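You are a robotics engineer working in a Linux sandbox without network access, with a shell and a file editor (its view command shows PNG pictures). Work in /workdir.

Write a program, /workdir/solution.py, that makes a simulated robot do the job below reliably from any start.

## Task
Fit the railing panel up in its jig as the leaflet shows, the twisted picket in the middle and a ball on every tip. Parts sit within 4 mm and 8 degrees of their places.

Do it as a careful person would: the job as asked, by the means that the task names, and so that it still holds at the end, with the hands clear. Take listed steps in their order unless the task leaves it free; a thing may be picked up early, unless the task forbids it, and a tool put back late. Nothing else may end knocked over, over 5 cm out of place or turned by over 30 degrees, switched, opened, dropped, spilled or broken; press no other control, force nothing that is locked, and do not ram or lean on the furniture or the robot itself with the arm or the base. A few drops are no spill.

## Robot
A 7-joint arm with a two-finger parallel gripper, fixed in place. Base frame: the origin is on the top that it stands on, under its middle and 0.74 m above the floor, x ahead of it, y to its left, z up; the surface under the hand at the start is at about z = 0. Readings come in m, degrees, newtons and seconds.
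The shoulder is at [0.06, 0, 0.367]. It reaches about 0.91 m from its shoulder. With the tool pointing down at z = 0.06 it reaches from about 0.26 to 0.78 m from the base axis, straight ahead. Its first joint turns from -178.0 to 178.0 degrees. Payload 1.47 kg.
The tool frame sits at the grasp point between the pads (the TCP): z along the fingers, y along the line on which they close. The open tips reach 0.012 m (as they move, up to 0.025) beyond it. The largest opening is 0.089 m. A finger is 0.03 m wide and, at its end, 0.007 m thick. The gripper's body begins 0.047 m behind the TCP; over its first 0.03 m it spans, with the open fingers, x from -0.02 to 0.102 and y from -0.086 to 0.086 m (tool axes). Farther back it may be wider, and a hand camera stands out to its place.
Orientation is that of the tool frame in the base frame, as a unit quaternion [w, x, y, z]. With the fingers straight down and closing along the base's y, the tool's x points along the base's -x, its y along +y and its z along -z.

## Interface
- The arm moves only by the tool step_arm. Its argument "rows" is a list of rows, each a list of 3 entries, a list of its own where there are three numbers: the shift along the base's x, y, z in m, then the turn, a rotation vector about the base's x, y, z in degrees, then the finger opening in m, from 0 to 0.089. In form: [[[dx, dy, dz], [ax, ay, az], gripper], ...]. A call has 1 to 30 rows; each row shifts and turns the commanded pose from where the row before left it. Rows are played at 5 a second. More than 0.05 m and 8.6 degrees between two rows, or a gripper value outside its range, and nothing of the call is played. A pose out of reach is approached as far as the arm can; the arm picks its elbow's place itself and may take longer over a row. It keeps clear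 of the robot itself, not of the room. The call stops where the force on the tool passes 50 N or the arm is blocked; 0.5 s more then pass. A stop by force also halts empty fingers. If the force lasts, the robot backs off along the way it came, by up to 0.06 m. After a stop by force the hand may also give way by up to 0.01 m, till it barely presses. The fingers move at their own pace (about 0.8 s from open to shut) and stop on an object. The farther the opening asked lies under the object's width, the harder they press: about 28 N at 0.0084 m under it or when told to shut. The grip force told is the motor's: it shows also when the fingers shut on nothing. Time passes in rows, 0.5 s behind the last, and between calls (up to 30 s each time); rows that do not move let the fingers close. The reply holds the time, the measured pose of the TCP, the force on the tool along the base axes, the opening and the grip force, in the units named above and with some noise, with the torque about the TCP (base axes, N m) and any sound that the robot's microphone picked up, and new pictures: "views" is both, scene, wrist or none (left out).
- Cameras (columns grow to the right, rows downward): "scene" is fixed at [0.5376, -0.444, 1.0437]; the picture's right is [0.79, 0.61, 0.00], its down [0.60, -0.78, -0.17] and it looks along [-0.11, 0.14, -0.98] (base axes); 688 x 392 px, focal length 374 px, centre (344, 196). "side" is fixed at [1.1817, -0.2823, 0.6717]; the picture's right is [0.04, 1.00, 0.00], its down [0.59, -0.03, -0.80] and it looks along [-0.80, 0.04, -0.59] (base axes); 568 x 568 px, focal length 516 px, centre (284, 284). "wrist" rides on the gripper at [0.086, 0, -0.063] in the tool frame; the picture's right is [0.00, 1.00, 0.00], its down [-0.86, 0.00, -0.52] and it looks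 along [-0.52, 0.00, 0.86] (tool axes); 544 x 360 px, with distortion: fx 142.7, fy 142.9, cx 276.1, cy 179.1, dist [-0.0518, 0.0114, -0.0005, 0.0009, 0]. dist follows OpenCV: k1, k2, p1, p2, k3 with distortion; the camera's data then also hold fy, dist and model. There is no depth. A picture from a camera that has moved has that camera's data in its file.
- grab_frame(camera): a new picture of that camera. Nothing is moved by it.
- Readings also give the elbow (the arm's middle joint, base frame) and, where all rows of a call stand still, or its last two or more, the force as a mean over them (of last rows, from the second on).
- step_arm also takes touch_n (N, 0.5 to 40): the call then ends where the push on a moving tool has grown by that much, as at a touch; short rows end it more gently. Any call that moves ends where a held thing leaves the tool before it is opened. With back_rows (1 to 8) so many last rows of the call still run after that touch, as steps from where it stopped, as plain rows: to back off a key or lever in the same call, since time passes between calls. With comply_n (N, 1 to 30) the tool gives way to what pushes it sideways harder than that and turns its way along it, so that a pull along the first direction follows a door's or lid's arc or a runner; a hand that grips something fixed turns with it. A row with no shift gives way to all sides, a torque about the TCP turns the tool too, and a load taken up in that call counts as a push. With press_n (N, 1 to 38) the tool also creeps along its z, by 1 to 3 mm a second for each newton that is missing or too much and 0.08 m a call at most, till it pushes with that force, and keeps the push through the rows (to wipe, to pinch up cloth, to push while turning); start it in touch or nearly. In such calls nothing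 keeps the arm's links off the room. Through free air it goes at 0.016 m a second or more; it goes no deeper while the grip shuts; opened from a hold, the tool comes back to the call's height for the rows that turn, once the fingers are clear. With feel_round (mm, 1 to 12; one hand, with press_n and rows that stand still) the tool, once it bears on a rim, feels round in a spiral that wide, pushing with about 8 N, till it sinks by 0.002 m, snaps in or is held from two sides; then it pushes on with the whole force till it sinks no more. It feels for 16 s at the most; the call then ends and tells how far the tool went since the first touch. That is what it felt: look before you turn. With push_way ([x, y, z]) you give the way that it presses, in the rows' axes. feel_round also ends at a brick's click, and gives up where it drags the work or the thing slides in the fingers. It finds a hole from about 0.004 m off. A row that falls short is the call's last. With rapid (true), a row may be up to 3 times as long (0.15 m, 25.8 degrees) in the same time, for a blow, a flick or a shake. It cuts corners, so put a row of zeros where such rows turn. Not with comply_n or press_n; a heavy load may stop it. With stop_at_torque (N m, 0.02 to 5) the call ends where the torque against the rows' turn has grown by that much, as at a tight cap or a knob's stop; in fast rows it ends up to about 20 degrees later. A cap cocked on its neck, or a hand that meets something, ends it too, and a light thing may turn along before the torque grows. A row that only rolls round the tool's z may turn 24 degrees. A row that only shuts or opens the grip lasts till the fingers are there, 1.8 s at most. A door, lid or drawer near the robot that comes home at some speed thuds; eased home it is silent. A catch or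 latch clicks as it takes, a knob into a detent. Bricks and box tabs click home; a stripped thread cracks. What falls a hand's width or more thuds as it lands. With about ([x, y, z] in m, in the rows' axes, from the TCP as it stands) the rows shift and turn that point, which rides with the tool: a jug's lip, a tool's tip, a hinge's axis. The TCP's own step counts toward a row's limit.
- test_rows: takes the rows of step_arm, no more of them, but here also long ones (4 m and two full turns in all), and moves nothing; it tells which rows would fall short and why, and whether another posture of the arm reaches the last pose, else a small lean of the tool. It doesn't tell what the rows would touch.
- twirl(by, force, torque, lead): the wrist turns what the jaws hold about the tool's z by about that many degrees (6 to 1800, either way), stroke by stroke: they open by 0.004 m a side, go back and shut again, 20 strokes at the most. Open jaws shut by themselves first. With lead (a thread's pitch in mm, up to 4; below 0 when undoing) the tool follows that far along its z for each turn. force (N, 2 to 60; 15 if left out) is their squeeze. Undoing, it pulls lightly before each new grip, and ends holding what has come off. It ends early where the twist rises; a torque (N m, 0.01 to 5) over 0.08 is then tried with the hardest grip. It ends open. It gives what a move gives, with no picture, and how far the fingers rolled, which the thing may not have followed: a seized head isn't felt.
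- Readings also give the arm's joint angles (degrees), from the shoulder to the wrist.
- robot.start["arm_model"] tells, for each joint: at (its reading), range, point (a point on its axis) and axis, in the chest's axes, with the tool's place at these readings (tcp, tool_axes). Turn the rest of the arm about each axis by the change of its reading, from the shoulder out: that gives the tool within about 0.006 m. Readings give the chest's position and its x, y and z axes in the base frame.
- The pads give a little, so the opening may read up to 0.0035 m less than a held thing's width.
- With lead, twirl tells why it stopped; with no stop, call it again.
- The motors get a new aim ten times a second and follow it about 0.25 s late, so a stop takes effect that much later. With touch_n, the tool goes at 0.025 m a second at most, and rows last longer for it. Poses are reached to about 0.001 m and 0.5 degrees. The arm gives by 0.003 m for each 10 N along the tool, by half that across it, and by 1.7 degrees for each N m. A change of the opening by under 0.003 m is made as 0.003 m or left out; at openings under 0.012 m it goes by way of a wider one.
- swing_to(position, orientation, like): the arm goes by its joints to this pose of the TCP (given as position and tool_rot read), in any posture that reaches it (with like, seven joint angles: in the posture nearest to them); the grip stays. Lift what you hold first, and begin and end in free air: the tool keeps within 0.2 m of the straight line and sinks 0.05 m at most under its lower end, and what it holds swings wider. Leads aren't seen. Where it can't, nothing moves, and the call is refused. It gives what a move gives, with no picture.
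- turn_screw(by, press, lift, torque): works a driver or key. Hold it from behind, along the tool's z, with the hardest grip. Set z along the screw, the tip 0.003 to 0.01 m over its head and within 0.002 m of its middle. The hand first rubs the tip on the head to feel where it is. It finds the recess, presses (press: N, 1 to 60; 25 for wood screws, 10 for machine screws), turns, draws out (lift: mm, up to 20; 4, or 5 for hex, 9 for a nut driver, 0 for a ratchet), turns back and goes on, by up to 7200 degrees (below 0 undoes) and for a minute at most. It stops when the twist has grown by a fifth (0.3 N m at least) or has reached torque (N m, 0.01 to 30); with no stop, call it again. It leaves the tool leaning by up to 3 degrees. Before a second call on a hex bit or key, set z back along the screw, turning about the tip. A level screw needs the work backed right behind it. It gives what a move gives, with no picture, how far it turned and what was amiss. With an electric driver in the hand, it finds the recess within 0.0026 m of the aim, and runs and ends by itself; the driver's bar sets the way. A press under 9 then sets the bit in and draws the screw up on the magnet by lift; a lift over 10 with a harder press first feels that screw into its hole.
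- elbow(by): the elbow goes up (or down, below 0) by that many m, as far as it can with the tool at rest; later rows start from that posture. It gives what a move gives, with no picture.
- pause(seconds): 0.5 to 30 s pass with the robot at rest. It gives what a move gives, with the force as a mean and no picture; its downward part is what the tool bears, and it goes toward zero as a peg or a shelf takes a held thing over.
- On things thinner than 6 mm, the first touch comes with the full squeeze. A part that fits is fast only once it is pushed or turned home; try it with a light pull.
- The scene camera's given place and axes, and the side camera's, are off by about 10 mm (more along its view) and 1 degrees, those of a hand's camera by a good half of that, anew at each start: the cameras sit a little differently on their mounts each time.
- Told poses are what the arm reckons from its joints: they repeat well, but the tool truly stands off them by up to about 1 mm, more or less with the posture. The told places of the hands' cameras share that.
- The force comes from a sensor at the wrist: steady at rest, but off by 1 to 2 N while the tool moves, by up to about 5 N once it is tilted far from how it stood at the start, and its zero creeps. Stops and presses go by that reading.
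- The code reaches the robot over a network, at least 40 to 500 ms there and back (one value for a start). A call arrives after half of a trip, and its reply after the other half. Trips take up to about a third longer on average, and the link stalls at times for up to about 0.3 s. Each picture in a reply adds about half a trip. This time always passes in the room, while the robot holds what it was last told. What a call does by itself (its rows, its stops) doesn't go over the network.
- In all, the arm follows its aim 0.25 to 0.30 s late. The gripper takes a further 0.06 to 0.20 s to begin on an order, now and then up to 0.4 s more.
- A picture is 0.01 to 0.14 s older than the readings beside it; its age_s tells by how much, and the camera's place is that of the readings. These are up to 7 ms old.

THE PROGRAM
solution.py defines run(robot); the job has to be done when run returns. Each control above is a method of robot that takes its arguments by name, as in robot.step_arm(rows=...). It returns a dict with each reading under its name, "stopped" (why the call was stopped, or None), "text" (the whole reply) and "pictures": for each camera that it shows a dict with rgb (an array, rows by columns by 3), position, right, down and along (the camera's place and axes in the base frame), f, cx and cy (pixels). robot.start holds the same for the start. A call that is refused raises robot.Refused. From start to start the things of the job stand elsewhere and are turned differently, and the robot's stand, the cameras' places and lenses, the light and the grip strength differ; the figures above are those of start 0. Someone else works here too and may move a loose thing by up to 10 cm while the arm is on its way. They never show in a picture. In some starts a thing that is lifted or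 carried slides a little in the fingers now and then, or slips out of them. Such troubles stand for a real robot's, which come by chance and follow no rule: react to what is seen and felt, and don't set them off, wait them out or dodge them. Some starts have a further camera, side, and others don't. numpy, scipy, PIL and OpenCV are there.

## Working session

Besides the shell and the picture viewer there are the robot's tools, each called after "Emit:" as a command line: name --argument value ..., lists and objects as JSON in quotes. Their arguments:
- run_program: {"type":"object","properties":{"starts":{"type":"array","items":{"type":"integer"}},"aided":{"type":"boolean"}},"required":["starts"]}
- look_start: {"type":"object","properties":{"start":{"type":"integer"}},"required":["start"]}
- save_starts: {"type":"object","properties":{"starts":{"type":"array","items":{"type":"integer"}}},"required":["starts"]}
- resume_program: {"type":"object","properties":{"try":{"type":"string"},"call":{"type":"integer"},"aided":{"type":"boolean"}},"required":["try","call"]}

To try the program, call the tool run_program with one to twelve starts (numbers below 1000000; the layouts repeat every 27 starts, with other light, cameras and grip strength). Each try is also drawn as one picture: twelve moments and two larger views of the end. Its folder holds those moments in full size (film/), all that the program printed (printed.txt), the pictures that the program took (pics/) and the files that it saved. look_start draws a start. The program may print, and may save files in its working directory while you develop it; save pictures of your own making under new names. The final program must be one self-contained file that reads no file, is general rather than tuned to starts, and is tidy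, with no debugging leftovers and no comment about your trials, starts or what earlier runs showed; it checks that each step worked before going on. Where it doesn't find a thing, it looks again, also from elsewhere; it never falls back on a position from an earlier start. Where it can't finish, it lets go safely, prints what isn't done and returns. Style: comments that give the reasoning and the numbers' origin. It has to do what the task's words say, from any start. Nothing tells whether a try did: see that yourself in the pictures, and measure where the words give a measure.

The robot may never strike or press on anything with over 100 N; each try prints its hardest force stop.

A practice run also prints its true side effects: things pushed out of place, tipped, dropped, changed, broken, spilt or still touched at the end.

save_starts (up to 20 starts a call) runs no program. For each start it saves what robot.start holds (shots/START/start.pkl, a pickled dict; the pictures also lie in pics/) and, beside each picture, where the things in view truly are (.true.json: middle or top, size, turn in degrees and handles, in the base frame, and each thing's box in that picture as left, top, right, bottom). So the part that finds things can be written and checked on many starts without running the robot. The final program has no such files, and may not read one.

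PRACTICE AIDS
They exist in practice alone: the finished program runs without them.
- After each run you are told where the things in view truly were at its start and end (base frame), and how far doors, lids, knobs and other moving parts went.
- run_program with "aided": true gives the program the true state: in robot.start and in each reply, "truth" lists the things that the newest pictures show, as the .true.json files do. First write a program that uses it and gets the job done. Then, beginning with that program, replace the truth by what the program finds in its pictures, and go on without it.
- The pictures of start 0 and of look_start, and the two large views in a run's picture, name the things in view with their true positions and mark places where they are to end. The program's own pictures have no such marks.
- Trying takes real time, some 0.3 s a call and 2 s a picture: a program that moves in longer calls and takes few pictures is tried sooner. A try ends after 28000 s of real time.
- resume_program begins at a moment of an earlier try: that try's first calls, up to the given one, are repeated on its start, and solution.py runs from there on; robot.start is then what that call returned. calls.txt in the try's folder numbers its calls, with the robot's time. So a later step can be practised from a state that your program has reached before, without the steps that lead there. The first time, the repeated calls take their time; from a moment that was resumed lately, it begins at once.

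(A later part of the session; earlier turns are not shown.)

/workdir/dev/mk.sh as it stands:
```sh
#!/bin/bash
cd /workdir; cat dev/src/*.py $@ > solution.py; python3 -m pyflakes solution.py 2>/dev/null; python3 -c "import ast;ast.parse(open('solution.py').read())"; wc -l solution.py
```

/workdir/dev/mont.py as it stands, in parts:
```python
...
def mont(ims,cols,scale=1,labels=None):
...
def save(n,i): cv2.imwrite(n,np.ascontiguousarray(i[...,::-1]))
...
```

```bash
cd /workdir && sed -n 262,355p dev/src/40_job.py; cat dev/t80.py dev/t82.py; ls runs/062_start250/pics | wc -l; ls runs/062_start250/pics | head
```

```text
    def rake(self, thing):
        """Draw a thing out to where the jaws fit round it. Returns False if there is no way to."""
        if thing.kind in RAILS and self.on_jig(thing):  # It would be forced against the lugs or the tips.
            return False
        arm, room = self.arm, self.room(without=thing)
        options = [(cost + 20 * i, pose, way) for i, way in enumerate(room.ways_to_rake(thing))
                   for cost, pose in self.rank(thing, rakes(thing, way), room, way)[:1] if cost < 130]
        if not options:
            return False
        _, pose, way = min(options, key=lambda option: option[0])
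        arm.opening = 0.06  # Shut fingers would hide it.
        thing, pose = self.approach(thing, pose)
        arm.jaws(0)
        arm.feel(pose.p + 0.003 * EZ - arm.aim.p, 4, step=4 * MM) or arm.feel(-0.02 * EZ, 3)
        arm.go(arm.aim.moved(RAKE * way), step=4 * MM, press_n=7, push_way=[0, 0, -1])
        arm.aim = arm.pose
        arm.travel(arm.aim.moved(0.05 * retreat(thing, pose)), step=0.015)
        self.look_round()
        return True

    def fetch(self, thing, pose):
        """Take a thing up with the tool at about that pose."""
        arm, known = self.arm, thing is self.laid
        arm.opening = open_width(thing, pose.R)
        thing, pose = self.approach(thing, pose)
        arm.feel(-0.04 * retreat(thing, pose), 5, step=4 * MM, rest=2, views="wrist")
        if np.linalg.norm(arm.pose.p - pose.p) > 0.005:
            raise Mishap(f"the fingers met something beside the {thing.kind.name}")
        if np.linalg.norm(self.track(self.view(), thing, pose, whole=False)[1].p - arm.pose.p) > 0.006:
            raise Mishap(f"the {thing.kind.name} is not between the fingers")
        # 8.4 mm under the width gives the full squeeze. A bar may slide on to its thinner end,
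        # and a rail that lies askew may turn on edge.
        arm.jaws(grip_width(thing, pose.R) - 0.012 if thing.kind in FITTINGS else 0)
        self.held, path = self.identify(thing, known), way_out(thing, arm.aim)
        self.way_back = [pose @ self.held.pose for pose in path[::-1]]
        self.failures = [(failed, grip) for failed, grip in self.failures if failed.distance(thing.middle) > 0.02]
        arm.follow(path[1:-1])
        arm.travel(path[-1], step=0.012)
        self.check_hold()
        self.note_turning()

    def identify(self, thing, known):
        """What the jaws hold, going by its width, with its pose in the tool's frame."""
        width, kind, grip = self.arm.width, thing.kind, self.arm.pose.inv() @ thing.pose
        # The twist is 16 mm wide. In the rack the pads may end above it, so there the pictures count, too.
        if alike(kind) is PLAIN and not (known or kind is TWISTED and thing.on_end):
            kind = TWISTED if width > 0.0135 else PLAIN
        if kind in BARS and grip.R[2, 2] > 0:  # The end nearer the hand becomes the top.
            grip = grip @ Pose(R=turn(EY, 180))
        held = squared(Thing(kind, grip))
        # A shoe may be caught by its neck, the twisted picket by its plain end and a leaning rail on edge.
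        most = 0.02 if kind in RAILS and not thing.upright else {SHOE: 0.009, TWISTED: 0.005}.get(kind, 0.0035)
        if not self.arm.holds or not -0.003 < grip_width(held, np.eye(3)) - width < most:
            raise Mishap(f"the jaws closed to {width / MM:.0f} mm, which is no {kind.name}")
        return held

    def check_hold(self):
        if not self.arm.holds:
            raise Mishap(f"the {self.held.kind.name} slipped out")

    def note_turning(self):
        """A rail that was caught askew may turn on edge in the jaws at any time. Returns True if it now has."""
        held = self.held
        if held.kind not in RAILS or self.arm.width > held.kind.width - 0.005 or abs(held.pose.R[1, 2]) > 0.999:
            return False
        self.held = turned_on_edge(held)
        self.way_back = [pose @ held.pose.inv() @ self.held.pose for pose in self.way_back]
        return True

    def measure(self):
        """Update where the held thing sits. Returns False if the picture does not bear it out.

        Between the pads it can sink, and swing about the jaws' line; along that line they keep it centred.
        """
        view = self.look()
        self.check_hold()
        # A bar is seen nearly end on, which tells nothing of how far it has sunk; a rail's edges tell little.
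        sinking = 3 if self.held.kind in FITTINGS else 1 if self.held.kind in RAILS else 0.5
        seen = refine_held(view, self.held, (1.5, 0.5, sinking, 0.3, 3, 0.5))
        if seen.score > 0.45:
            self.held.pose = seen.pose.moved((self.held.middle - seen.middle) * EY)
        return seen.score > 0.45

    def release(self):
        arm = self.arm
        arm.jaws(arm.width + 0.014)
        self.held = None
        # Upwards in the plane of the pads: a rolled hand would else lift what leans on its lower finger.
        across = arm.aim.R[:, 1]
        arm.travel(arm.drawn_in(arm.aim.moved(0.06 * (EZ - across[2] * across)), arm.angles), step=0.015)

    def is_handy(self, thing, room):
        """Whether a thing can be taken, in that room, in a way that gets it nearer to being fitted."""
from fin import *
run=sys.argv[1]; a,b=int(sys.argv[2]),int(sys.argv[3])
fs=sorted(glob.glob(f'/workdir/runs/{run}/pics/*_wrist.json'),key=lambda f:int(f.split('/')[-1].split('_')[0]))
J=Job(Rb); last=0
for i,f in enumerate(fs):
    n=int(f.split('/')[-1].split('_')[0])
    if a<=i<=b:
        P=told_pose(json.load(open(f)))@J.eye.told.inv(); print(i,'c%d'%n,ps(P),end=' | ' if i%3 else '\n')
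from fin import *
run=sys.argv[1]; idx=eval(sys.argv[2])
fs=sorted(glob.glob(f'/workdir/runs/{run}/pics/*_wrist.json'),key=lambda f:int(f.split('/')[-1].split('_')[0]))
save('/tmp/a.png',mont([cv2.imread(fs[i][:-5]+'.png')[...,::-1][60:330,140:410] for i in idx],4,1.5,idx))
490
000_scene.json
000_scene.png
000_side.json
000_side.png
000_wrist.json
000_wrist.png
003_wrist.json
003_wrist.png
006_wrist.json
006_wrist.png
```

```bash
cd /workdir && cat dev/src/38_room.py
```

```text
# --------------------------------------------------------------------------------------------
# Keeping clear
# --------------------------------------------------------------------------------------------

# Spheres along the forearm: how far back from the wrist, and how far it bows out to the right there.
FOREARM = ((0, -0.01), (0, 0.02), (0.05, 0), (0.05, 0.04), (0.1, 0.02), (0.1, 0.065), (0.15, 0.065), (0.2, 0.05),
           (0.25, 0.02), (0.3, 0))
RAKE = 0.07  # how far a hemmed-in thing is drawn out: the hand's half width


@lru_cache(maxsize=None)
def hand_spheres(opening):
    """The hand as spheres in the tool's frame: x, y, z, radius, and the room to leave round each.

    The sizes are the data sheet's; the fingers' linkage draws in as they shut.
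    """
    inner, tip = opening / 2, tip_reach(opening)
    spheres = []
    for side in (-1, 1):
        spheres += [(x, side * (inner + r), tip - back, r, 0.004) for x in (-0.01, 0, 0.01)
                    for back, r in ((0.005, 0.004), (0.015, 0.005), (0.027, 0.006))]
        spheres += [(0, side * (inner + 0.008), tip - 0.045, 0.014, 0.008),
                    (0, side * (0.7 * inner + 0.035), -0.066, 0.02, 0.01)]
    spheres += [(x, y, -0.063, 0.017, 0.01) for x in (0.03, 0.06, 0.086) for y in (-0.015, 0.015)]
    spheres += [(0.06, 0, -0.11, 0.03, 0.01)] + [(0, 0, z, 0.043, 0.015) for z in (-0.11, -0.15, -0.19, -0.23, -0.27)]
    return np.array(spheres)


class Room:
    """The free space over the table."""

    LEVELS = np.arange(0.005, 0.275, 0.005)

    def __init__(self, arm, survey, heights):
        self.arm, self.survey = arm, survey
        # For each level, how far it is across the table to something that rises so high.
        self.across = np.array([distance_to(heights > level - 0.003).astype(np.float16) for level in self.LEVELS])

    def clearance(self, points):
        over = np.maximum(points[..., 2, None] - self.LEVELS, 0)
        return np.hypot(np.moveaxis(self.survey.under(self.across, points), 0, -1), over).min(-1)

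    def ease(self, postures, opening, held=None, landing=False):
        """For each posture of the arm: 1 or more with room to spare, 0 at a touch, -9 out of reach."""
        joints, axes, tcp, tool = self.arm.chain(postures)
        spheres = np.array([hand_spheres(width) for width in np.broadcast_to(opening, len(tcp)).round(3)])
        if held:
            spheres = np.hstack([spheres, [[(*point, 0.002, 0.01) for point in held.points[::3]]] * len(tcp)])
        forearm = np.stack([joints[:, 4] - back * axes[:, 4] - bow * axes[:, 5] for back, bow in FOREARM], 1)
        centres = np.hstack([tcp[:, None] + spheres[..., :3] @ tool.transpose(0, 2, 1), forearm])
        radii, margins = np.vstack([spheres[0, :, 3:], [(0.044, 0.02)] * len(FOREARM)]).T
        # Only the finger tips may come down to the table, and only to take or leave something.
        above = np.where((radii < 0.01) & landing, np.inf, centres[..., 2])
        leeway = self.arm.leeway(postures)
        return np.min([
            ((np.minimum(self.clearance(centres), above) - radii) / margins).min(1),
            np.where(leeway > 0, leeway / 7, -9),
            # A wall stands 0.5 m to the jig's left, and a pole 0.2 m behind the shoulder.
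            (0.43 - self.survey.jig.inv()(centres)[..., 1].max(1)) / 0.03,
            (np.sum((joints[:, 3] - joints[:, 1]) * np.cross(axes[:, 1], EZ), 1) + 0.14) / 0.04], 0)

    def ease_along(self, paths, opening):
        """The least ease on each of some short paths of the tool, which have equally many poses."""
        postures, ease = None, np.inf
        for poses in zip(*paths):
            postures = self.arm.postures(poses, postures)
            ease = np.minimum(ease, self.ease(postures, opening, landing=True))
        return ease

    def route(self, goal, held):
        """Up, across and down, no higher than needed, since a part that slips falls that far.

        Returns the two upper corners and the posture at the second.
        """
        arm, routes, last = self.arm, [], self.arm.postures([goal])[0]
        for z in np.arange(max(arm.aim.p[2], goal.p[2]), max(arm.aim.p[2], 0.38) + 0.001, 0.02):
            first, second = arm.drawn_in(arm.aim.at(z), arm.angles), arm.drawn_in(goal.at(z), last)
            up = arm.postures(between(arm.aim, first, 0.01, 6), arm.angles)
            down = arm.postures(between(second, goal, 0.01, 6), last)
            ease = self.ease(np.vstack([up, np.linspace(up[-1], down[0], 60), down]), arm.opening, held)
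            # The two ends are given; the route has to be no worse than they are.
            routes.append((ease.min() - min(ease[0], ease[-1], 1), first, second, down[0]))
            if routes[-1][0] > -0.05:
                break
        return max(routes, key=lambda route: route[0])[1:]

    def ways_to_rake(self, thing):
        """Directions in which a thing can be drawn towards open table within reach, the most promising first."""
        line = thing.line(15)

        def merit(way):
            end = (line + RAKE * way) * [1, 1, 0]
            blocked = np.mean(self.clearance(np.array([line + k * RAKE * way for k in (0.3, 0.65, 1)])) < 0.001)
            too_far = max(np.linalg.norm(end.mean(0)) - 0.78, 0)
            return np.minimum(self.clearance(end), 0.08).mean() - 0.3 * blocked - 2 * too_far

        ways = [turn(EZ, heading(thing.axis) + angle) @ EX
                for angle in range(0, 360, 30 if thing.kind in FITTINGS else 90)]
        return sorted((way for way in ways if merit(way) > merit(0 * way) + 0.005), key=merit, reverse=True)[:4]


def top_grip(thing, R, gap=0.0015):
    """The tool's pose to take a thing with those tool axes, the finger tips that far over its underside.

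    A leaning hand takes it towards the low edge of the pads, which are 30 mm wide.
    """
    points = thing.points
    underside = points[np.linalg.norm((points - thing.middle)[:, :2], axis=1) < 0.03, 2].min()
    pose = Pose(thing.middle + 0.009 * R[2, 0] * R[:, 0], R)
    if thing.kind in FITTINGS and abs(thing.axis @ R[:, 1]) > 0.8:  # end to end
        across = (points - thing.middle) @ R[:, 1]
        pose = pose.moved((across.min() + across.max()) / 2 * R[:, 1])
    lowest = pose([[x, 0, tip_reach(thing.kind.width)] for x in (-0.015, 0.015)])[:, 2].min()
    return pose.moved(R[:, 2] * max(underside + gap - lowest, 0) / R[2, 2])


def grips(thing):
    """Ways to take a thing from above, as (cost, tool pose). Cheap: no lean, camera facing the base."""
    leans, on_end = (0, 8, 16, 22, 28, 35, 42), thing.on_end
    if thing.kind in BARS and on_end:
        # By the upper 50 mm, the camera facing along the jig, clear of the rack's other bars.
        # The twisted picket is taken above its twist, on whose ridges the pads would not square it.
        spot = thing.pose([0, 0, 0.074 if thing.kind is TWISTED else 0.066])
        return [(lean, Pose(spot, hand(heading(thing.pose.R[:, 0]), lean))) for lean in leans]
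    shifts = [0] if thing.kind in FITTINGS else [0, -0.03, 0.03]
    # What is thick enough can be taken with one finger over the jig.
    gaps = [0.0015] if thing.kind in (FLAT, PLAIN, TWISTED) else [0.0015, JIG_TOP + 0.0025]
    if thing.on_edge:  # It will be tipped over, one finger under it.
        gaps = [0.015]
    offsets = [0]
    if thing.kind in FITTINGS:  # One that has fallen may be taken end to end, and a sphere askew.
        offsets = range(0, 180, 15) if on_end else [0, 90] if thing.kind is SHOE else [0, 90, -15, 15, -30, 30]
    options = []
    for offset, side, lean, shift, gap in product(offsets, (0, 180), leans + (-20,), shifts, gaps):
        yaw = offset + side + heading(thing.middle if on_end else thing.axis)
        facing = abs(wrap(yaw - heading(thing.middle) - 180))
        cost = abs(lean) + 0.1 * facing + 1000 * (abs(shift) + gap - gaps[0]) + 0.3 * abs(offset) * (not on_end)
        if facing < 160 or not on_end:
            options.append((cost, top_grip(thing, hand(yaw, lean), gap).moved(shift * thing.axis)))
    return options


def rakes(thing, way):
    """Where to set the shut fingers down to draw a thing that way: behind it, or else on top of it."""
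    points, options = thing.points - thing.middle, []
    behind = np.max(points @ -way) + 0.004
    if thing.kind in FITTINGS:  # It is pushed low down, so that it slides and does not topple.
        places = [(0, behind, 0.012 - thing.middle[2]), (0, 0, points[:, 2].max())]
    else:
        top = np.max(points @ np.cross(thing.axis, unit(np.cross(EZ, thing.axis))))
        places = product((0, -0.04, 0.04, -0.07, 0.07), [0, behind] if abs(way @ thing.axis) < 0.5 else [0], [top])
    for (shift, back, height), yaw, lean in product(places, range(0, 360, 90), (0, -20, 20, 35, 50)):
        R = hand(heading(way) + yaw, lean)
        # The corner of the tips that is lowest, or else foremost.
        corner = min((R @ [x, y, tip_reach(0)] for x in (-0.015, 0.015) for y in (-0.007, 0.007)),
                     key=lambda corner: corner @ (EZ - 0.01 * way))
        spot = thing.middle + shift * thing.axis + height * EZ - back * way
        options.append((0.5 * abs(lean) + 400 * abs(shift) + 25 * (not back), Pose(spot - corner, R)))
    return options


def slanted_grips(thing):
    """Ways to take a fallen thing so that it can be turned on end.

    The quarter turn is split as 55 and -35 degrees of lean: more of either meets the table.
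    """
    axis = thing.pose.R[:, 2]
    if axis[2] < -0.8:  # a shoe on its head
        return [(0.1 * abs(offset), top_grip(thing, hand(heading(thing.middle) + 180 + offset, 50)))
                for offset in range(-120, 121, 30)]
    if thing.kind in BARS:  # either end may become the top
        return [(0, top_grip(thing, hand(heading(end * axis), 55)).moved(0.068 * end * axis)) for end in (-1, 1)]
    return [(0, top_grip(thing, hand(heading(axis), 55)))]


def way_out(thing, pose):
    """The tool's path as it lifts a thing that it took at that pose.

    A bar that is taken by one end would swing in the pads: it is reared with its foot on the table.
    """
    if thing.kind not in BARS or pose.R[2, 2] < -0.65:
        return [pose, pose.moved(0.04 * retreat(thing, pose))]
    up = thing.axis * np.sign(thing.axis @ (pose.p - thing.middle))
    foot = thing.middle - 0.09 * up
    turns = [turn(unit(np.cross(up, EZ)), angle) for angle in np.linspace(0, np.degrees(np.arccos(up[2])), 10)]
    path = [Pose(pose.p, R @ pose.R).at((foot + R @ (pose.p - foot))[2]) for R in turns]
    return path + [path[-1].moved(0.04 * EZ)]


def grip_width(thing, R):
    """How wide a thing is between the jaws of a tool with those axes."""
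    if thing.kind in RAILS or abs(thing.axis @ R[:, 1]) > 0.8:
        return np.ptp(thing.points @ R[:, 1])
    return thing.kind.width


def open_width(thing, R):
    """Room to spare on each side: 6 mm beside what lies at length, often close to something, else 8 mm or more."""
    return grip_width(thing, R) + (0.016 if thing.kind in FITTINGS else 0.02 if thing.on_end else 0.012)


def retreat(thing, pose):
    """The way back from a grip: along the fingers, but straight up from the rack."""
    return EZ if thing.kind in BARS and thing.upright else -pose.R[:, 2]


def squared(held):
    """A thing in the tool's frame once the jaws have centred it and squared it to the pads."""
    kind, R = held.kind, held.pose.R
    # Friction holds a rail that is rolled by over 13 degrees as it is, and so a fitting taken end to end.
    if abs(R[1, 2]) < (0.22 if kind in RAILS else 0.8):
        z = unit(R[:, 2] * [1, 0, 1])
        R = np.column_stack([np.cross(EY, z), EY, z])
    pose = Pose(held.middle - R @ kind.solids[0].middle, R)
    across = Thing(kind, pose).points[:, 1]
    return Thing(kind, pose.moved(-(across.min() + across.max()) / 2 * EY))


def turned_on_edge(held):
    """A rail in the tool's frame once it has rolled on until its faces lie against the pads."""
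    x, z = unit(held.axis * [1, 0, 1]), np.copysign(1, held.pose.R[1, 2]) * EY
    sunk = 0.01 * abs(held.pose.R[2, 2])  # Its low edge swings down: the arm feels it 8 mm lower after 50 degrees.
    return Thing(held.kind, Pose(held.middle * [1, 0, 1] + sunk * EZ, np.column_stack([x, np.cross(z, x), z])))


def upright_lean(held):
    """The lean of the hand that brings the held thing upright."""
    x, _, z = hand(0) @ held.pose.R[:, 2]
    return -np.degrees(np.arctan2(x, z))


def can_stand(held):
    """The hand can lean from -39 to 47 degrees; a shoe is squat, and drops on its foot from 40 degrees off."""
    return abs(held.pose.R[1, 2]) < 0.2 and (-55 if held.kind is SHOE else -39) < upright_lean(held) < 47


def can_fit(held):
    """A fitting is turned on its tip, which a hand that leans far cannot do between its neighbours."""
    return can_stand(held) and (held.kind not in FITTINGS or -8 < upright_lean(held) < 25)


def setting_axes(held):
    """Tool axes at yaw 0 for setting the held thing down: on end if the hand can lean that far."""
    if held.kind in RAILS:  # On its narrow side the tube tips over from 34 degrees on.
        x, _, z = hand(0) @ held.axis
        return turn(EX, 44 if abs(held.pose.R[1, 2]) > 0.8 else 0) @ hand(0, np.degrees(np.arctan(z / x)))
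    if abs(held.pose.R[1, 2]) > 0.8:
        return hand(0)
    lean = upright_lean(held)
    if not can_stand(held):
        lean -= np.sign(lean) * (80 if held.kind is LARGE else 90)
    # A shoe is so low that the camera would meet the table at more than -15 degrees.
    return hand(0, max(lean, -15) if held.kind is SHOE else lean)


def tumbled(thing):
    """A thing as it comes to rest once it is let go: a rail falls flat, and a shoe on its foot or its side."""
    kind, spot, axis = thing.kind, thing.middle * [1, 1, 0], thing.axis
    if kind in RAILS:  # It pivots on its lowest edge.
        (_, half_width, half_height), (_, rise, level) = kind.solids[0].half, thing.pose.R[2]
        uphill = np.sign(rise) * unit(thing.pose.R[:, 1] * [1, 1, 0])
        shift = half_width * (1 - abs(level)) + half_height * abs(rise)
        return resting(kind, spot + shift * uphill, turn(EZ, heading(axis)))
    if kind is not SHOE:
        return thing
    if axis[2] > 0.7:  # It pivots on the edge of its flange.
        return resting(kind, spot - 0.015 * axis * [1, 1, 0], np.eye(3))
    return resting(kind, spot, lying(kind, heading(-axis)))
```

```bash
cd /workdir/dev && export OMP_NUM_THREADS=1 && cat fin.py | head -40; python3 t80.py 062_start250 0 150
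```

```text
# load a final-build run from its saved pictures
from lib import *
import json
class Rb:
    start=pickle.load(open('/workdir/shots/0/start.pkl','rb'))
ps=lambda p:'%s y%.0f l%.0f'%(np.round(p.p*1000).astype(int),(heading(p.R[:,1])-90)%360,np.degrees(np.arcsin(p.R[2,0]))) if p else None
def d(t): return '%s%s%s %.2f' % (t.kind.name[:5], np.round(t.middle * 1000).astype(int), '' if t.upright else '(z%.2f h%.0f)' % (t.pose.R[2, 2],heading(t.axis)), t.score)
def loadfin(run):
    fs=sorted(glob.glob(f'/workdir/runs/{run}/pics/*_wrist.json'),key=lambda f:int(f.split('/')[-1].split('_')[0])); num=[int(f.split('/')[-1].split('_')[0]) for f in fs]
    J=Job(Rb); eye=J.eye
    def mk(i,g=.089):
        p=json.load(open(fs[i])); p['rgb']=cv2.imread(fs[i][:-5]+'.png')[...,::-1].copy(); return View(eye,p,(told_pose(p)@eye.told.inv()).p,g)
    k=int(num[0]==0); v=mk(k); J.jig=blue_plates(v)[0][1]; vs=[mk(i) for i in range(k+1,k+6)]; eye.wood=wood_colour(vs[0],J.jig); J.jig,s=calibrate(vs,J.jig); J.jig_views=vs
    J.arm.rise=lambda *a:None
    def rnd(i,credit=0):
        J.look_from=lambda *a:[mk(j) for j in range(i,i+8)]; J.look_round(credit)
    return J,mk,num,rnd,k+6
0 c0 [ 209 -446  348] y0 l0
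1 c3 [ 434 -275  400] y148 l-0 | 2 c6 [ 400 -266  280] y180 l20 | 3 c10 [ 430 -319   90] y270 l0
4 c13 [ 490 -266   79] y180 l-0 | 5 c15 [ 428 -211   89] y90 l0 | 6 c18 [ 368 -265   80] y0 l-0
7 c22 [ 430 -305  280] y180 l20 | 8 c25 [ 600 -184  280] y180 l25 | 9 c28 [ 601 -385  280] y180 l25
10 c32 [ 670 -204  281] y90 l20 | 11 c36 [ 389 -245  280] y90 l20 | 12 c39 [ 231 -296  260] y180 l0
13 c41 [ 230 -326  260] y135 l0 | 14 c44 [ 239 -295  260] y0 l0 | 15 c50 [ 386 -354  146] y171 l0
16 c51 [ 386 -352   85] y171 l0 | 17 c53 [ 386 -353   25] y171 l0 | 18 c60 [ 430 -265   73] y180 l-0
19 c72 [ 430 -265  270] y90 l-0 | 20 c78 [ 602 -337  150] y136 l0 | 21 c79 [ 602 -338   89] y136 l0
22 c82 [ 602 -338   30] y136 l0 | 23 c95 [ 664 -288  155] y157 l0 | 24 c96 [ 662 -289   95] y157 l0
25 c99 [ 664 -289   35] y157 l0 | 26 c112 [ 734 -286  151] y159 l16 | 27 c113 [ 747 -292   93] y159 l16
28 c116 [ 762 -299   35] y159 l16 | 29 c133 [ 169 -324  285] y0 l0 | 30 c134 [ 169 -324  225] y0 l0
31 c136 [ 169 -324  166] y0 l0 | 32 c143 [ 559 -323  234] y0 l-0 | 33 c155 [ 559 -264  271] y90 l-0
34 c159 [ 169 -374  286] y0 l0 | 35 c160 [ 169 -374  225] y0 l0 | 36 c162 [ 169 -374  166] y0 l0
37 c168 [ 300 -324  235] y0 l0 | 38 c180 [ 299 -265  271] y90 l0 | 39 c184 [ 170 -173  283] y0 l35
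40 c185 [ 170 -173  222] y0 l35 | 41 c187 [ 170 -173  163] y0 l35 | 42 c192 [ 365 -204  236] y0 l35
43 c210 [ 365 -265  271] y90 l-0 | 44 c213 [ 170 -223  291] y0 l22 | 45 c214 [ 170 -224  230] y0 l22
46 c216 [ 170 -224  171] y0 l22 | 47 c222 [ 429 -204  243] y360 l22 | 48 c236 [ 429 -265  271] y90 l0
49 c239 [ 169 -274  283] y0 l8 | 50 c240 [ 169 -273  223] y0 l8 | 51 c242 [ 169 -274  162] y0 l8
52 c249 [ 494 -323  235] y0 l8 | 53 c260 [ 494 -265  270] y90 l-0 | 54 c264 [ 646 -236  145] y130 l-0
55 c265 [ 646 -236   86] y130 l-0 | 56 c267 [ 646 -236   26] y130 l-0 | 57 c273 [ 494 -264  277] y30 l-0
58 c285 [ 494 -265  271] y90 l0 | 59 c289 [ 578 -389  146] y146 l-0 | 60 c290 [ 578 -388   86] y146 l-0
61 c292 [ 578 -389   26] y146 l-0 | 62 c299 [ 364 -264  278] y30 l-0 | 63 c313 [ 365 -266  270] y90 l-0
64 c318 [ 513 -456  157] y180 l0 | 65 c319 [ 513 -455   96] y180 l0 | 66 c321 [ 513 -456   36] y180 l0
67 c327 [ 432 -266  232] y180 l-3 | 68 c335 [ 429 -265  270] y90 l0 | 69 c339 [ 490 -165  154] y161 l-0
70 c340 [ 493 -166   95] y162 l0 | 71 c342 [ 492 -166   34] y161 l-0 | 72 c352 [ 299 -265  271] y90 l0
73 c355 [ 299 -225  281] y90 l0 | 74 c359 [ 299 -335  250] y90 l-15 | 75 c362 [ 471 -345  300] y180 l20
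76 c364 [ 640 -225  300] y180 l25 | 77 c366 [ 641 -425  301] y180 l25 | 78 c369 [ 709 -245  301] y90 l20
79 c372 [ 429 -285  301] y90 l20 | 80 c374 [ 271 -335  280] y180 l0 | 81 c376 [ 271 -366  280] y135 l-0
82 c378 [ 279 -334  280] y0 l-0 | 83 c384 [ 299 -265  271] y90 l-0 | 84 c387 [ 299 -225  280] y90 l0
85 c391 [ 299 -336  251] y90 l-15 | 86 c394 [ 410 -276  282] y180 l20 | 87 c396 [ 580 -155  281] y180 l25
88 c398 [ 580 -355  281] y180 l25 | 89 c401 [ 649 -175  281] y90 l20 | 90 c404 [ 369 -214  281] y90 l20
91 c407 [ 210 -265  260] y180 l0 | 92 c409 [ 210 -296  261] y135 l-0 | 93 c411 [ 219 -264  261] y0 l0
94 c415 [ 267 -147  141] y210 l-20 | 95 c416 [ 249 -159   84] y212 l-20 | 96 c421 [ 231 -169   28] y211 l-20
97 c436 [ 299 -266  271] y90 l0 | 98 c439 [ 299 -226  281] y90 l0 | 99 c443 [ 299 -335  250] y90 l-15
100 c446 [ 431 -305  281] y180 l20 | 101 c449 [ 600 -185  281] y180 l25 | 102 c451 [ 601 -385  281] y180 l25
103 c454 [ 669 -205  281] y90 l20 | 104 c457 [ 390 -245  281] y90 l20 | 105 c459 [ 231 -295  261] y180 l0
106 c461 [ 230 -326  261] y135 l-0 | 107 c463 [ 239 -294  260] y360 l-0 | 108 c468 [ 270 -145  149] y211 l-20
109 c469 [ 252 -157   93] y211 l-20 | 110 c471 [ 233 -168   36] y211 l-20 | 111 c485 [ 299 -266  270] y90 l-0
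112 c488 [ 299 -226  280] y90 l-0 | 113 c493 [ 299 -336  250] y90 l-15 | 114 c496 [ 471 -345  301] y180 l20
115 c498 [ 640 -225  301] y180 l25 | 116 c500 [ 640 -426  301] y180 l25 | 117 c502 [ 709 -245  301] y90 l20
118 c505 [ 429 -284  301] y90 l20 | 119 c507 [ 270 -335  281] y180 l0 | 120 c509 [ 270 -366  281] y135 l-0
121 c511 [ 279 -334  281] y0 l-0 | 122 c516 [ 274 -180  150] y152 l-20 | 123 c517 [ 256 -174   93] y151 l-20
124 c519 [ 238 -163   37] y151 l-20 | 125 c532 [ 182 -410   97] y206 l55 | 126 c537 [ 299 -265  271] y90 l0
127 c541 [ 299 -225  281] y90 l0 | 128 c545 [ 299 -336  251] y90 l-15 | 129 c548 [ 411 -275  281] y180 l20
130 c550 [ 580 -155  281] y180 l25 | 131 c552 [ 580 -355  280] y180 l25 | 132 c555 [ 649 -175  281] y90 l20
133 c558 [ 370 -215  280] y90 l20 | 134 c560 [ 211 -265  260] y180 l0 | 135 c562 [ 210 -296  260] y135 l-0
136 c564 [ 219 -264  261] y0 l0 | 137 c570 [ 570 -165  154] y164 l-0 | 138 c571 [ 570 -165   95] y164 l-0
139 c573 [ 570 -165   34] y164 l-0 | 140 c578 [ 299 -264  286] y30 l-0 | 141 c588 [ 299 -265  271] y90 l-0
142 c591 [ 299 -225  281] y90 l-0 | 143 c595 [ 300 -336  251] y90 l-15 | 144 c601 [ 299 -265  271] y90 l0
145 c604 [ 299 -225  281] y90 l0 | 146 c608 [ 299 -336  250] y90 l-15 | 147 c611 [ 430 -306  281] y180 l20
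148 c613 [ 600 -185  281] y180 l25 | 149 c615 [ 600 -385  281] y180 l25 | 150 c617 [ 669 -205  281] y90 l20
```

```bash
cd /workdir/dev && export OMP_NUM_THREADS=1 && cat > t90.py <<'E'
from fin import *
run=sys.argv[1]; idx=eval(sys.argv[2]); cols=int(sys.argv[3]) if len(sys.argv)>3 else 3
fs=sorted(glob.glob(f'/workdir/runs/{run}/pics/*_wrist.json'),key=lambda f:int(f.split('/')[-1].split('_')[0]))
save('/tmp/a.png',mont([cv2.imread(fs[i][:-5]+'.png')[...,::-1] for i in idx],cols,1.0,idx))
E
python3 t90.py 062_start250 "[71,72,75,80,83,86,91,94,95,96,97,105]"
```

```text
(no output)
```

View /tmp/a.png

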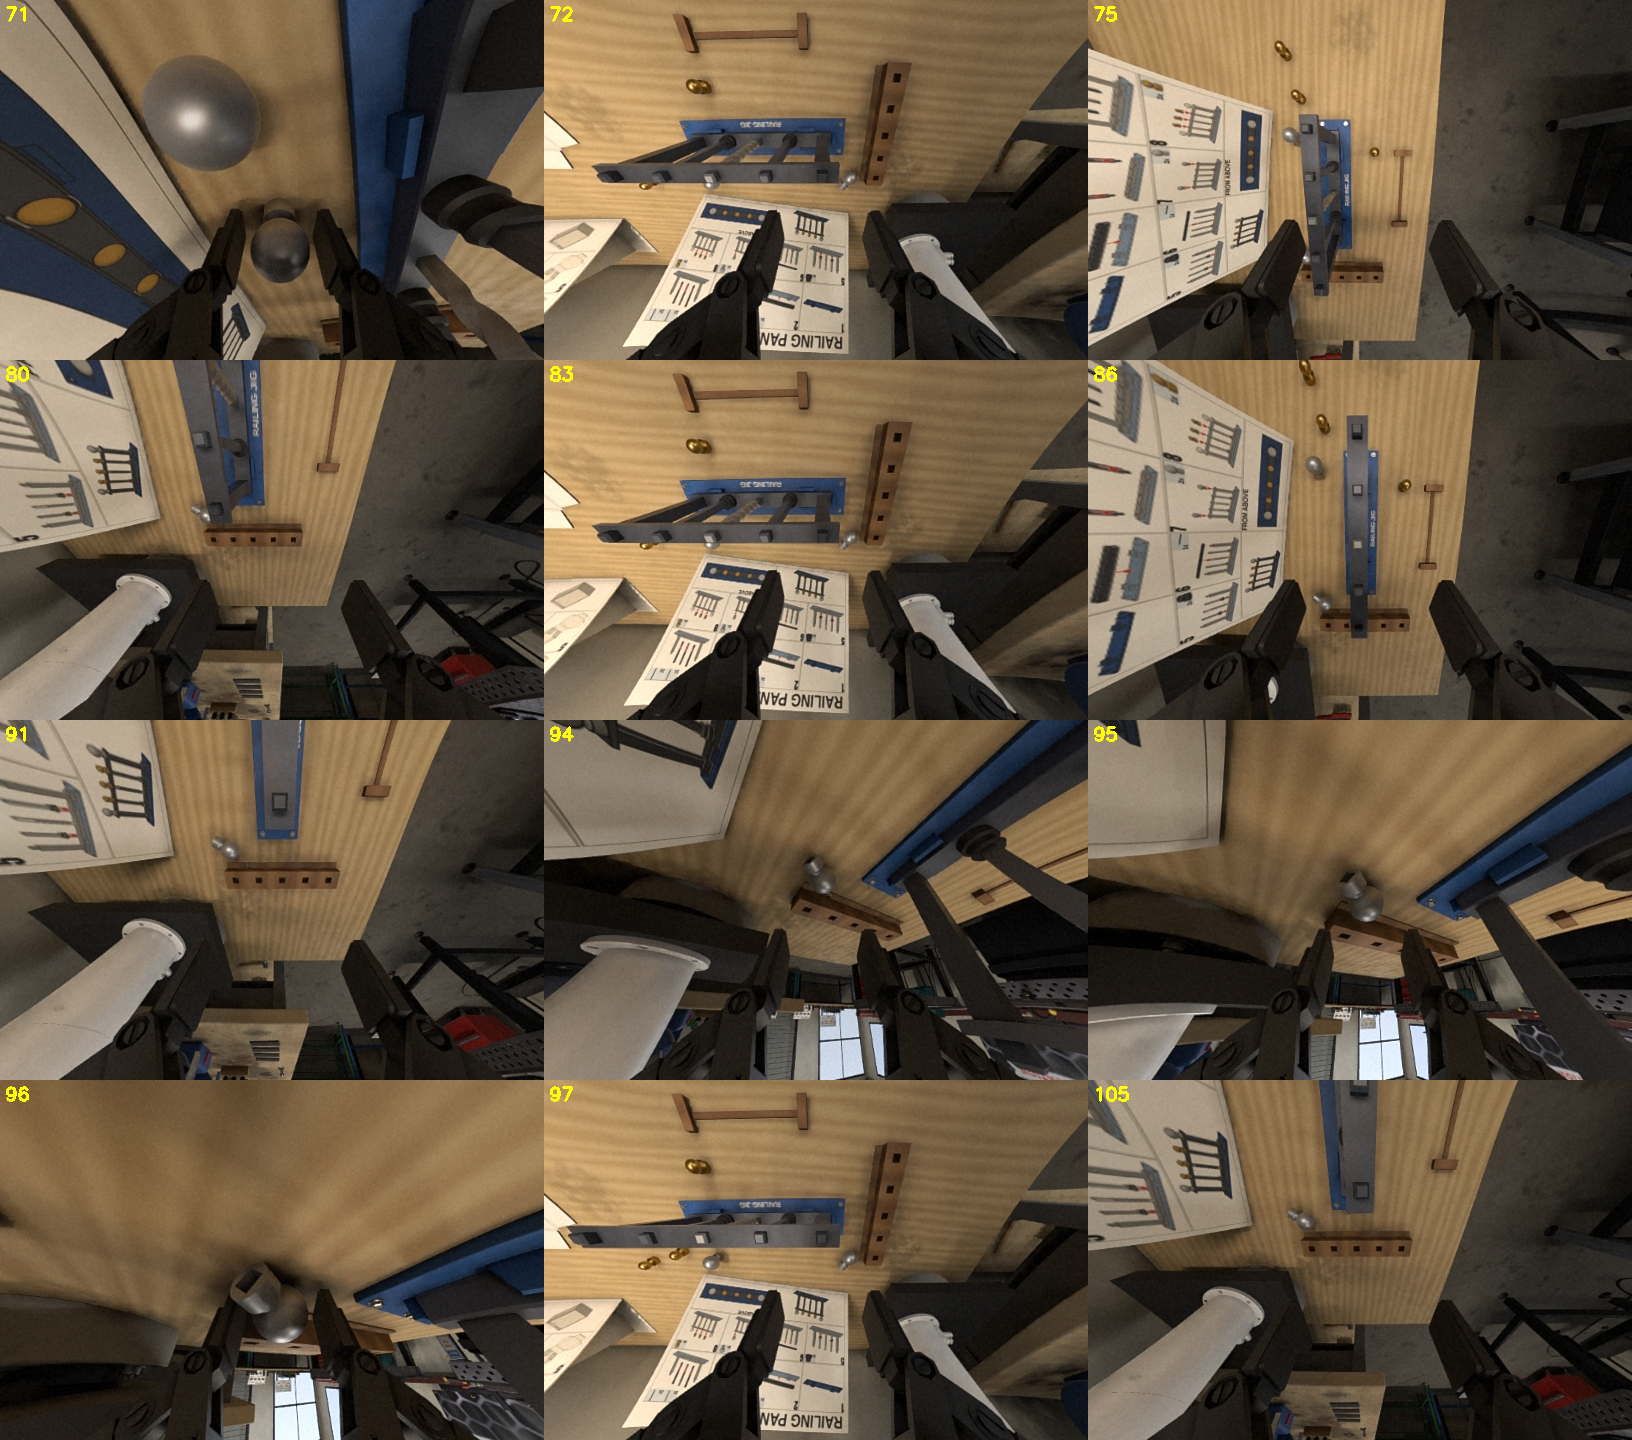

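```bash
cd /workdir/dev && cat res.py debug.py opt.py; sed -n 405,440p ../runs/062_start250/calls.txt | tr '\n' ';'; ls ../runs/062_start250/pics | sed -n 195,215p | tr '\n' ' '
```

```text
# res.py RUN CALL [extra python] : build solution.py to go on from that call
import sys,pickle,os,numpy as np
run,call=sys.argv[1],int(sys.argv[2]); L=pickle.load(open(f'/workdir/runs/{run}/log.pkl','rb')); c=pickle.load(open(f'/workdir/runs/{run}/cal.pkl','rb'))
l=[x for x in L if x['call']>=call and x['tag']!='inspect'][0]
def plain(x):
    if isinstance(x,dict): return {k:plain(v) for k,v in x.items()}
    if isinstance(x,(list,tuple)): return [plain(v) for v in x]
    return x.tolist() if hasattr(x,'tolist') else x
c['fitted']=l['fitted']; print(c['fitted'])
open('/tmp/res_opt.py','w').write('RESUME = %r\n%s\n'%(plain(c),'\n'.join(sys.argv[3:])))
os.system('/workdir/dev/mk.sh /tmp/res_opt.py dev/debug.py')


# ---- development only ----
import pickle, sys, time
np.set_printoptions(suppress=True, linewidth=170, precision=1)
JOINTS = open('joints.txt', 'w'); LEAF = []; LOG = []; CALLS = [0]; OUT = open('dbg.txt', 'w'); DROP = globals().get('DROP', 0); RESUME = globals().get('RESUME')
_KINDS = {'tube': TUBE, 'flat': FLAT, 'post': POST, 'plain': PLAIN, 'twisted': TWISTED, 'shoe': SHOE, 'large': LARGE, 'small': SMALL}
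_print = print
def print(*a): _print(*a, file=OUT, flush=True); a[0].startswith('Trying') or _print(*a)
def _things(r):
    t = r.get('truth'); return (t['things'] if isinstance(t, dict) else t) or []
def _true(r, kind, p):
    ts = [t for t in _things(r) if any(k in t['name'] and alike(K) is alike(kind) for k, K in _KINDS.items())]
    return min(ts, key=lambda t: np.linalg.norm(np.array(t['centre']) - p)) if ts else None
def _centre(t):
    return t.pose([0, 0, {SHOE: .0115, LARGE: .026, SMALL: .0205}.get(t.kind, 0)])
def _err(r, t):
    tr = _true(r, t.kind, _centre(t))
    return '' if not tr else 'err%s tilt %s' % ((_centre(t) - tr['centre']) * 1000, tr['tilt'])
def _p(*a): _print('[c%d v%d]' % (CALLS[0], len(LOG) - 1), *a, file=OUT, flush=True)
def _d(t): return '%s%s%s %.2f' % (t.kind.name[:5], str(np.round(t.middle * 1000).astype(int)).replace('  ', ' '), '' if t.upright else '(z%.2f h%.0f)' % (t.pose.R[2, 2], heading(t.axis)), t.score)
def _pose(p): return '%s y%.0f l%.0f' % (np.round(p.p * 1000).astype(int), (heading(p.R[:, 1]) - 90) % 360, np.degrees(np.arcsin(p.R[2, 0]))) if p else None
def _pack(t): return t and (t.kind.name, t.pose.p, t.pose.R)
class _Robot:
    def __init__(s, r): s.r = r; s.start = r.start; s.Refused = r.Refused
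    def __getattr__(s, n):
        def f(**k):
            CALLS[0] += 1; r = getattr(s.r, n)(**k)
            if n == 'test_rows':
                return r
            _print(CALLS[0], n, '%.1f' % r['time'], np.round(np.array(r['position']) * 1000).astype(int), np.round(r['joint angles']).astype(int), np.round(np.array(r['joint angles']) - k['like']).astype(int) if 'like' in k else '', 'g%.1f' % (r['grip_width'] * 1000), 'F', np.array(r['wrist_force']), file=JOINTS, flush=True)
            for t in _things(r):
                if 'leaflet' in t['name'] and np.hypot(*t['centre'][:2]) < .9:
                    c = np.array(t['centre']) * 1000
                    if not LEAF or np.abs(c - LEAF[-1]).max() > 0.9: LEAF.append(c); _p('LEAFLET', c, t['yaw'])
            for l in r['text'].split('\n'):
                if (':' not in l or 'heard' in l or 'sound' in l) and l.strip(): _p('TEXT', n, l[:200])
            if r['stopped'] and 'touch_n' not in k and 'stop_at_torque' not in k: _p('STOP', n, r['stopped'][:100])
            return r
        return f
_iip = is_in_place
def is_in_place(view, thing, others):
    lean = 0.7 * (thing.kind in BARS); seen = refine([view], thing, [1.5, 1.5, 1, lean, lean, 0], (3, 2, 1.5), others=others); ok = _iip(view, thing, others)
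    _p('   inplace' if ok else '   NOT IN PLACE', '%.2f' % seen.score, thing.kind.name, (seen.middle - thing.middle) * 1000); return ok
_Job = Job
class Job(_Job):
    def __init__(s, robot):
        if RESUME:
            robot.start.update({k: v for k, v in RESUME['start'].items() if k not in robot.start})
            robot.start['pictures'] = robot.step_arm(rows=[[[0, 0, 0], [0, 0, 0], min(robot.start['grip_width'], .089)]], views='wrist')['pictures']
        super().__init__(_Robot(robot)); global JOB; JOB = s
        s.rng = np.random.default_rng(int(robot.start['pictures']['wrist']['rgb'].sum()) + int(DROP * 1000)); s.dropped = set()
    def view(s):
        r = s.arm.reply; f = sys._getframe(1)
        while f.f_code.co_name in ('look', '<listcomp>', 'look_from'): f = f.f_back
        LOG.append(dict(tag=f.f_code.co_name, pic=r['pictures']['wrist'], p=s.arm.pose.p, R=s.arm.pose.R, g=s.arm.width, truth=_things(r), q=r['joint angles'], elbow=r['elbow'], call=CALLS[0],
                        held=_pack(s.held), fitted=[(k.name, h) for k, h in s.fitted], loose=[_pack(t) for t in s.loose]))
        s.last = r
        return super().view()
    def find_jig(s):
        if RESUME:
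            R = RESUME; s.jig = Pose(*R['jig']); s.eye.mount = Pose(*R['mount']); s.eye.wood = np.array(R['wood'], np.float32); s.first_clutter = np.zeros((400, 510))
            s.fitted = {st for st in STEPS if [st[0].name, st[1]] in R['fitted']}; s.arm.first_pose = Pose(*R['first'])
            s.arm.go(s.arm.aim.moved(-0.05 * s.arm.aim.R[:, 2]), step=0.015); return
        super().find_jig(); _p('jig', s.jig.p * 1000, '%.2f' % heading(s.jig.R[:, 0]), 'mount', (s.eye.mount.p - s.eye.told.p) * 1000)
    def look_round(s, *a, **k):
        t0 = time.process_time(); old = list(s.loose); super().look_round(*a, **k)
        _p('ROUND %.0fs' % (time.process_time() - t0), 'kept %d of %d;' % (sum(t in s.loose for t in old), len(old)), 'missing %d;' % (len(s.open_steps) - len(s.loose)), '; '.join(_d(t) for t in s.loose if t not in old))
        seen = {}
        for l in LOG[-8:]: seen.update({(t['name'], tuple(t['centre'])): t for t in l['truth']})
        for t in seen.values():
            if any(k in t['name'] for k in _KINDS) and min([np.linalg.norm(_centre(x) - t['centre']) for x in s.loose + s.panel(s.fitted)]) > .006: _p('   UNSEEN', t['name'], t['centre'], t['yaw'], t['tilt'])
    def choose_grip(s, t):
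        c, p = super().choose_grip(t); _p('FETCH t=%.0f' % s.arm.reply['time'], _d(t), 'cost %.0f' % c, _pose(p)); return c, p
    def approach(s, t, p):
        if sys._getframe(1).f_code.co_name == 'rake': _p('RAKE', _pose(p))
        return super().approach(t, p)
    def track(s, view, thing, pose, whole=True):
        seen = fit_closely(view, thing, [other for other in s.loose if other.distance(thing.middle) < 0.1]); LOG[-1]['thing'] = _pack(thing)
        _p('   track %.2f' % seen.score, 'holes %.2f roll %.0f' % (holes_match([view], seen), np.degrees(np.arcsin(.9999 * seen.pose.R[2, 1]))) if thing.kind in RAILS else '', 'd', (seen.middle - thing.middle) * 1000, _err(s.last, seen))
        return super().track(view, thing, pose, whole)
    def identify(s, t, k):
        _p('   width %.1f' % (s.arm.width * 1000)); return super().identify(t, k)
    def look(s, *g):
        s.lv = super().look(*g); return s.lv
    def measure(s):
        ok = s._measure(); K = globals().get('SKEW')
        if K and s.held.kind in FITTINGS and s.__dict__.get('skewed') is not s.held:
            s.skewed = s.held; n = s.__dict__.setdefault('sk', set()); k = 0 if s.under_way in n else K.pop(0); n.add(s.under_way); s.held.pose = s.held.pose.moved(k * MM * unit(s.eye.mount.p - s.held.middle)); _p('SKEW', k)
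        return ok
    def _measure(s):
        h0 = Thing(s.held.kind, s.held.pose); g0 = h0.pose; ok = super().measure(); view = s.lv; g = s.held.pose; sup = refine_held(view, h0, (1.5, 0.5, 3 if h0.kind in FITTINGS else 1 if h0.kind in RAILS else 0.5, 0.3, 3, 0.5)).score
        _p('   held %.2f' % sup, 'd', (g.p - g0.p) * 1000, rotvec(g.R @ g0.R.T), _err(s.last, Thing(s.held.kind, view.tool @ g))); return ok
    def cruise(s, goal):
        if s.held and sys._getframe(1).f_code.co_name.startswith('fit') and s.held.kind not in s.dropped and s.rng.random() < DROP * (2 if s.held.kind in BARS else 1):
            s.dropped.add(s.held.kind); a, b, q = s.room().route(goal, s.held); s.arm.travel(a); q = s.arm.angles + min(1, 1.6 * s.rng.random()) * (q - s.arm.angles)
            s.arm.swing(Pose(*[x[0] for x in s.arm.chain(q[None])[2:]]), q); s.arm.jaws(s.arm.width + .012); _p('DROP', s.held.kind.name, _pose(s.arm.pose)); raise Mishap('test drop')
        super().cruise(goal)
    def confirm(s, step):
        if globals().get('RESEAT') and step[0] in RAILS and ('re', step[0]) not in s.dropped:
            s.dropped.add(('re', step[0])); raise Mishap('test reseat')
        super().confirm(step)
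    def feels_home(s, rail):
        f = s.arm.feel
        def feel(*a, **k):
            r = f(*a, **k); _p('   PROUD %.1f' % ((s.arm.pose.p[2] - rail.points[:, 2].max() - tip_reach(0)) * 1000), r); return r
        s.arm.feel = feel
        try: return super().feels_home(rail)
        finally: s.arm.feel = f
    def insert(s, goal, yaw, step, slack):
        k = s.held.kind; n = s.__dict__.setdefault('perches', Counter())
        if n[k] < 1 and s.rng.random() < globals().get('PERCH', 0):
            n[k] += 1; off = np.array([*s.rng.normal(0, [.004, .003]), .028]); off[0] += .012 * (k in BARS) * s.rng.choice([-1, 0, 1]); off[2] += s.rng.uniform(0, .02)
            s.arm.settle(s.holding(goal, yaw).moved(s.jig.R @ off)); s.arm.jaws(s.arm.width + .012); _p('PERCH', k.name, off * 1000); raise Mishap('test perch')
        return super().insert(goal, yaw, step, slack)
    def fit_round(s, goal, a):
        k = s.held.kind; n = s.__dict__.setdefault('perches', Counter())
        if n[k] < 2 and s.rng.random() < globals().get('PERCH', 0):
            n[k] += 1; tip = Pose(goal).at(TIP).p; s.cruise(s.holding(tip + 0.065 * EZ, 30)); s.measure(); off = np.array([*s.rng.normal(0, .001, 2), s.rng.uniform(.002, .02)])
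            s.arm.settle(s.holding(tip + off, s.rng.uniform(30, 100))); s.arm.jaws(s.arm.width + .012); _p('PERCH', k.name, off * 1000); raise Mishap('test perch')
        return super().fit_round(goal, a)
    def inspect(s, step, fallen=False):
        r = super().inspect(step, fallen)
        if fallen: _p('INSPECT', step[0].name, step[1], 'in' if step in s.fitted else 'out', r and _d(r), [(t['centre'], t['tilt']) for t in [_true(s.last, step[0], s.in_panel(*step).middle)] if t])
        return r
    def set_down(s, avoid=None):
        t0 = time.process_time(); super().set_down(avoid); _p('LAID %.0fs' % (time.process_time() - t0), _d(s.laid))
    def check_hold(s):
        who = sys._getframe(1)
        if who.f_code.co_name in ('insert', 'fit_round', 'set_down', 'fit_bar'):
            l = who.f_locals; ref = l.get('home') or l.get('on_tip') or l.get('on_tube') or l.get('pose')
            _p('   %s' % who.f_code.co_name, l.get('peck', ''), 'dz %.1f' % ((s.arm.pose.p[2] - ref.p[2]) * 1000), _pose(s.arm.pose))
        super().check_hold()
_run = run
def run(robot):
    try: _run(robot)
    finally:
        _p('END t=%.0f cpu=%.0f' % (JOB.arm.reply['time'], time.process_time()))
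        pickle.dump(LOG, open('log.pkl', 'wb')); a = JOB.arm
        if JOB.jig: pickle.dump(dict(jig=(JOB.jig.p, JOB.jig.R), mount=(JOB.eye.mount.p, JOB.eye.mount.R), wood=JOB.eye.wood, first=(a.first_pose.p, a.first_pose.R),
                                     start={k: robot.start[k] for k in ('arm_model', 'chest position')}), open('cal.pkl', 'wb'))
DROP = 0.0
PERCH = 0.45
405 795.1 s swing_to;406 796.6 s swing_to;407 797.8 s step_arm;408 802.2 s swing_to;409 803.3 s step_arm;410 805.2 s swing_to;411 806.3 s step_arm;412 810.0 s swing_to;413 811.1 s step_arm;414 820.9 s step_arm;415 825.0 s swing_to;416 826.6 s step_arm;417 827.9 s step_arm;418 829.8 s step_arm;419 831.4 s step_arm;420 834.5 s step_arm;421 836.7 s step_arm;422 838.5 s step_arm;423 842.5 s step_arm;424 843.9 s swing_to;425 845.2 s step_arm;426 846.3 s step_arm;427 847.6 s swing_to;428 849.1 s step_arm;429 851.8 s step_arm;430 853.8 s step_arm;431 855.3 s step_arm;432 857.4 s step_arm;433 860.1 s swing_to;434 861.2 s step_arm;435 862.4 s step_arm;436 863.4 s swing_to;437 864.5 s step_arm;438 865.6 s step_arm;439 867.8 s swing_to;440 869.5 s step_arm;416_wrist.json 416_wrist.png 421_wrist.json 421_wrist.png 436_wrist.json 436_wrist.png 439_wrist.json 439_wrist.png 443_wrist.json 443_wrist.png 446_wrist.json 446_wrist.png 449_wrist.json 449_wrist.png 451_wrist.json 451_wrist.png 454_wrist.json 454_wrist.png 457_wrist.json 457_wrist.png 459_wrist.json 
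```

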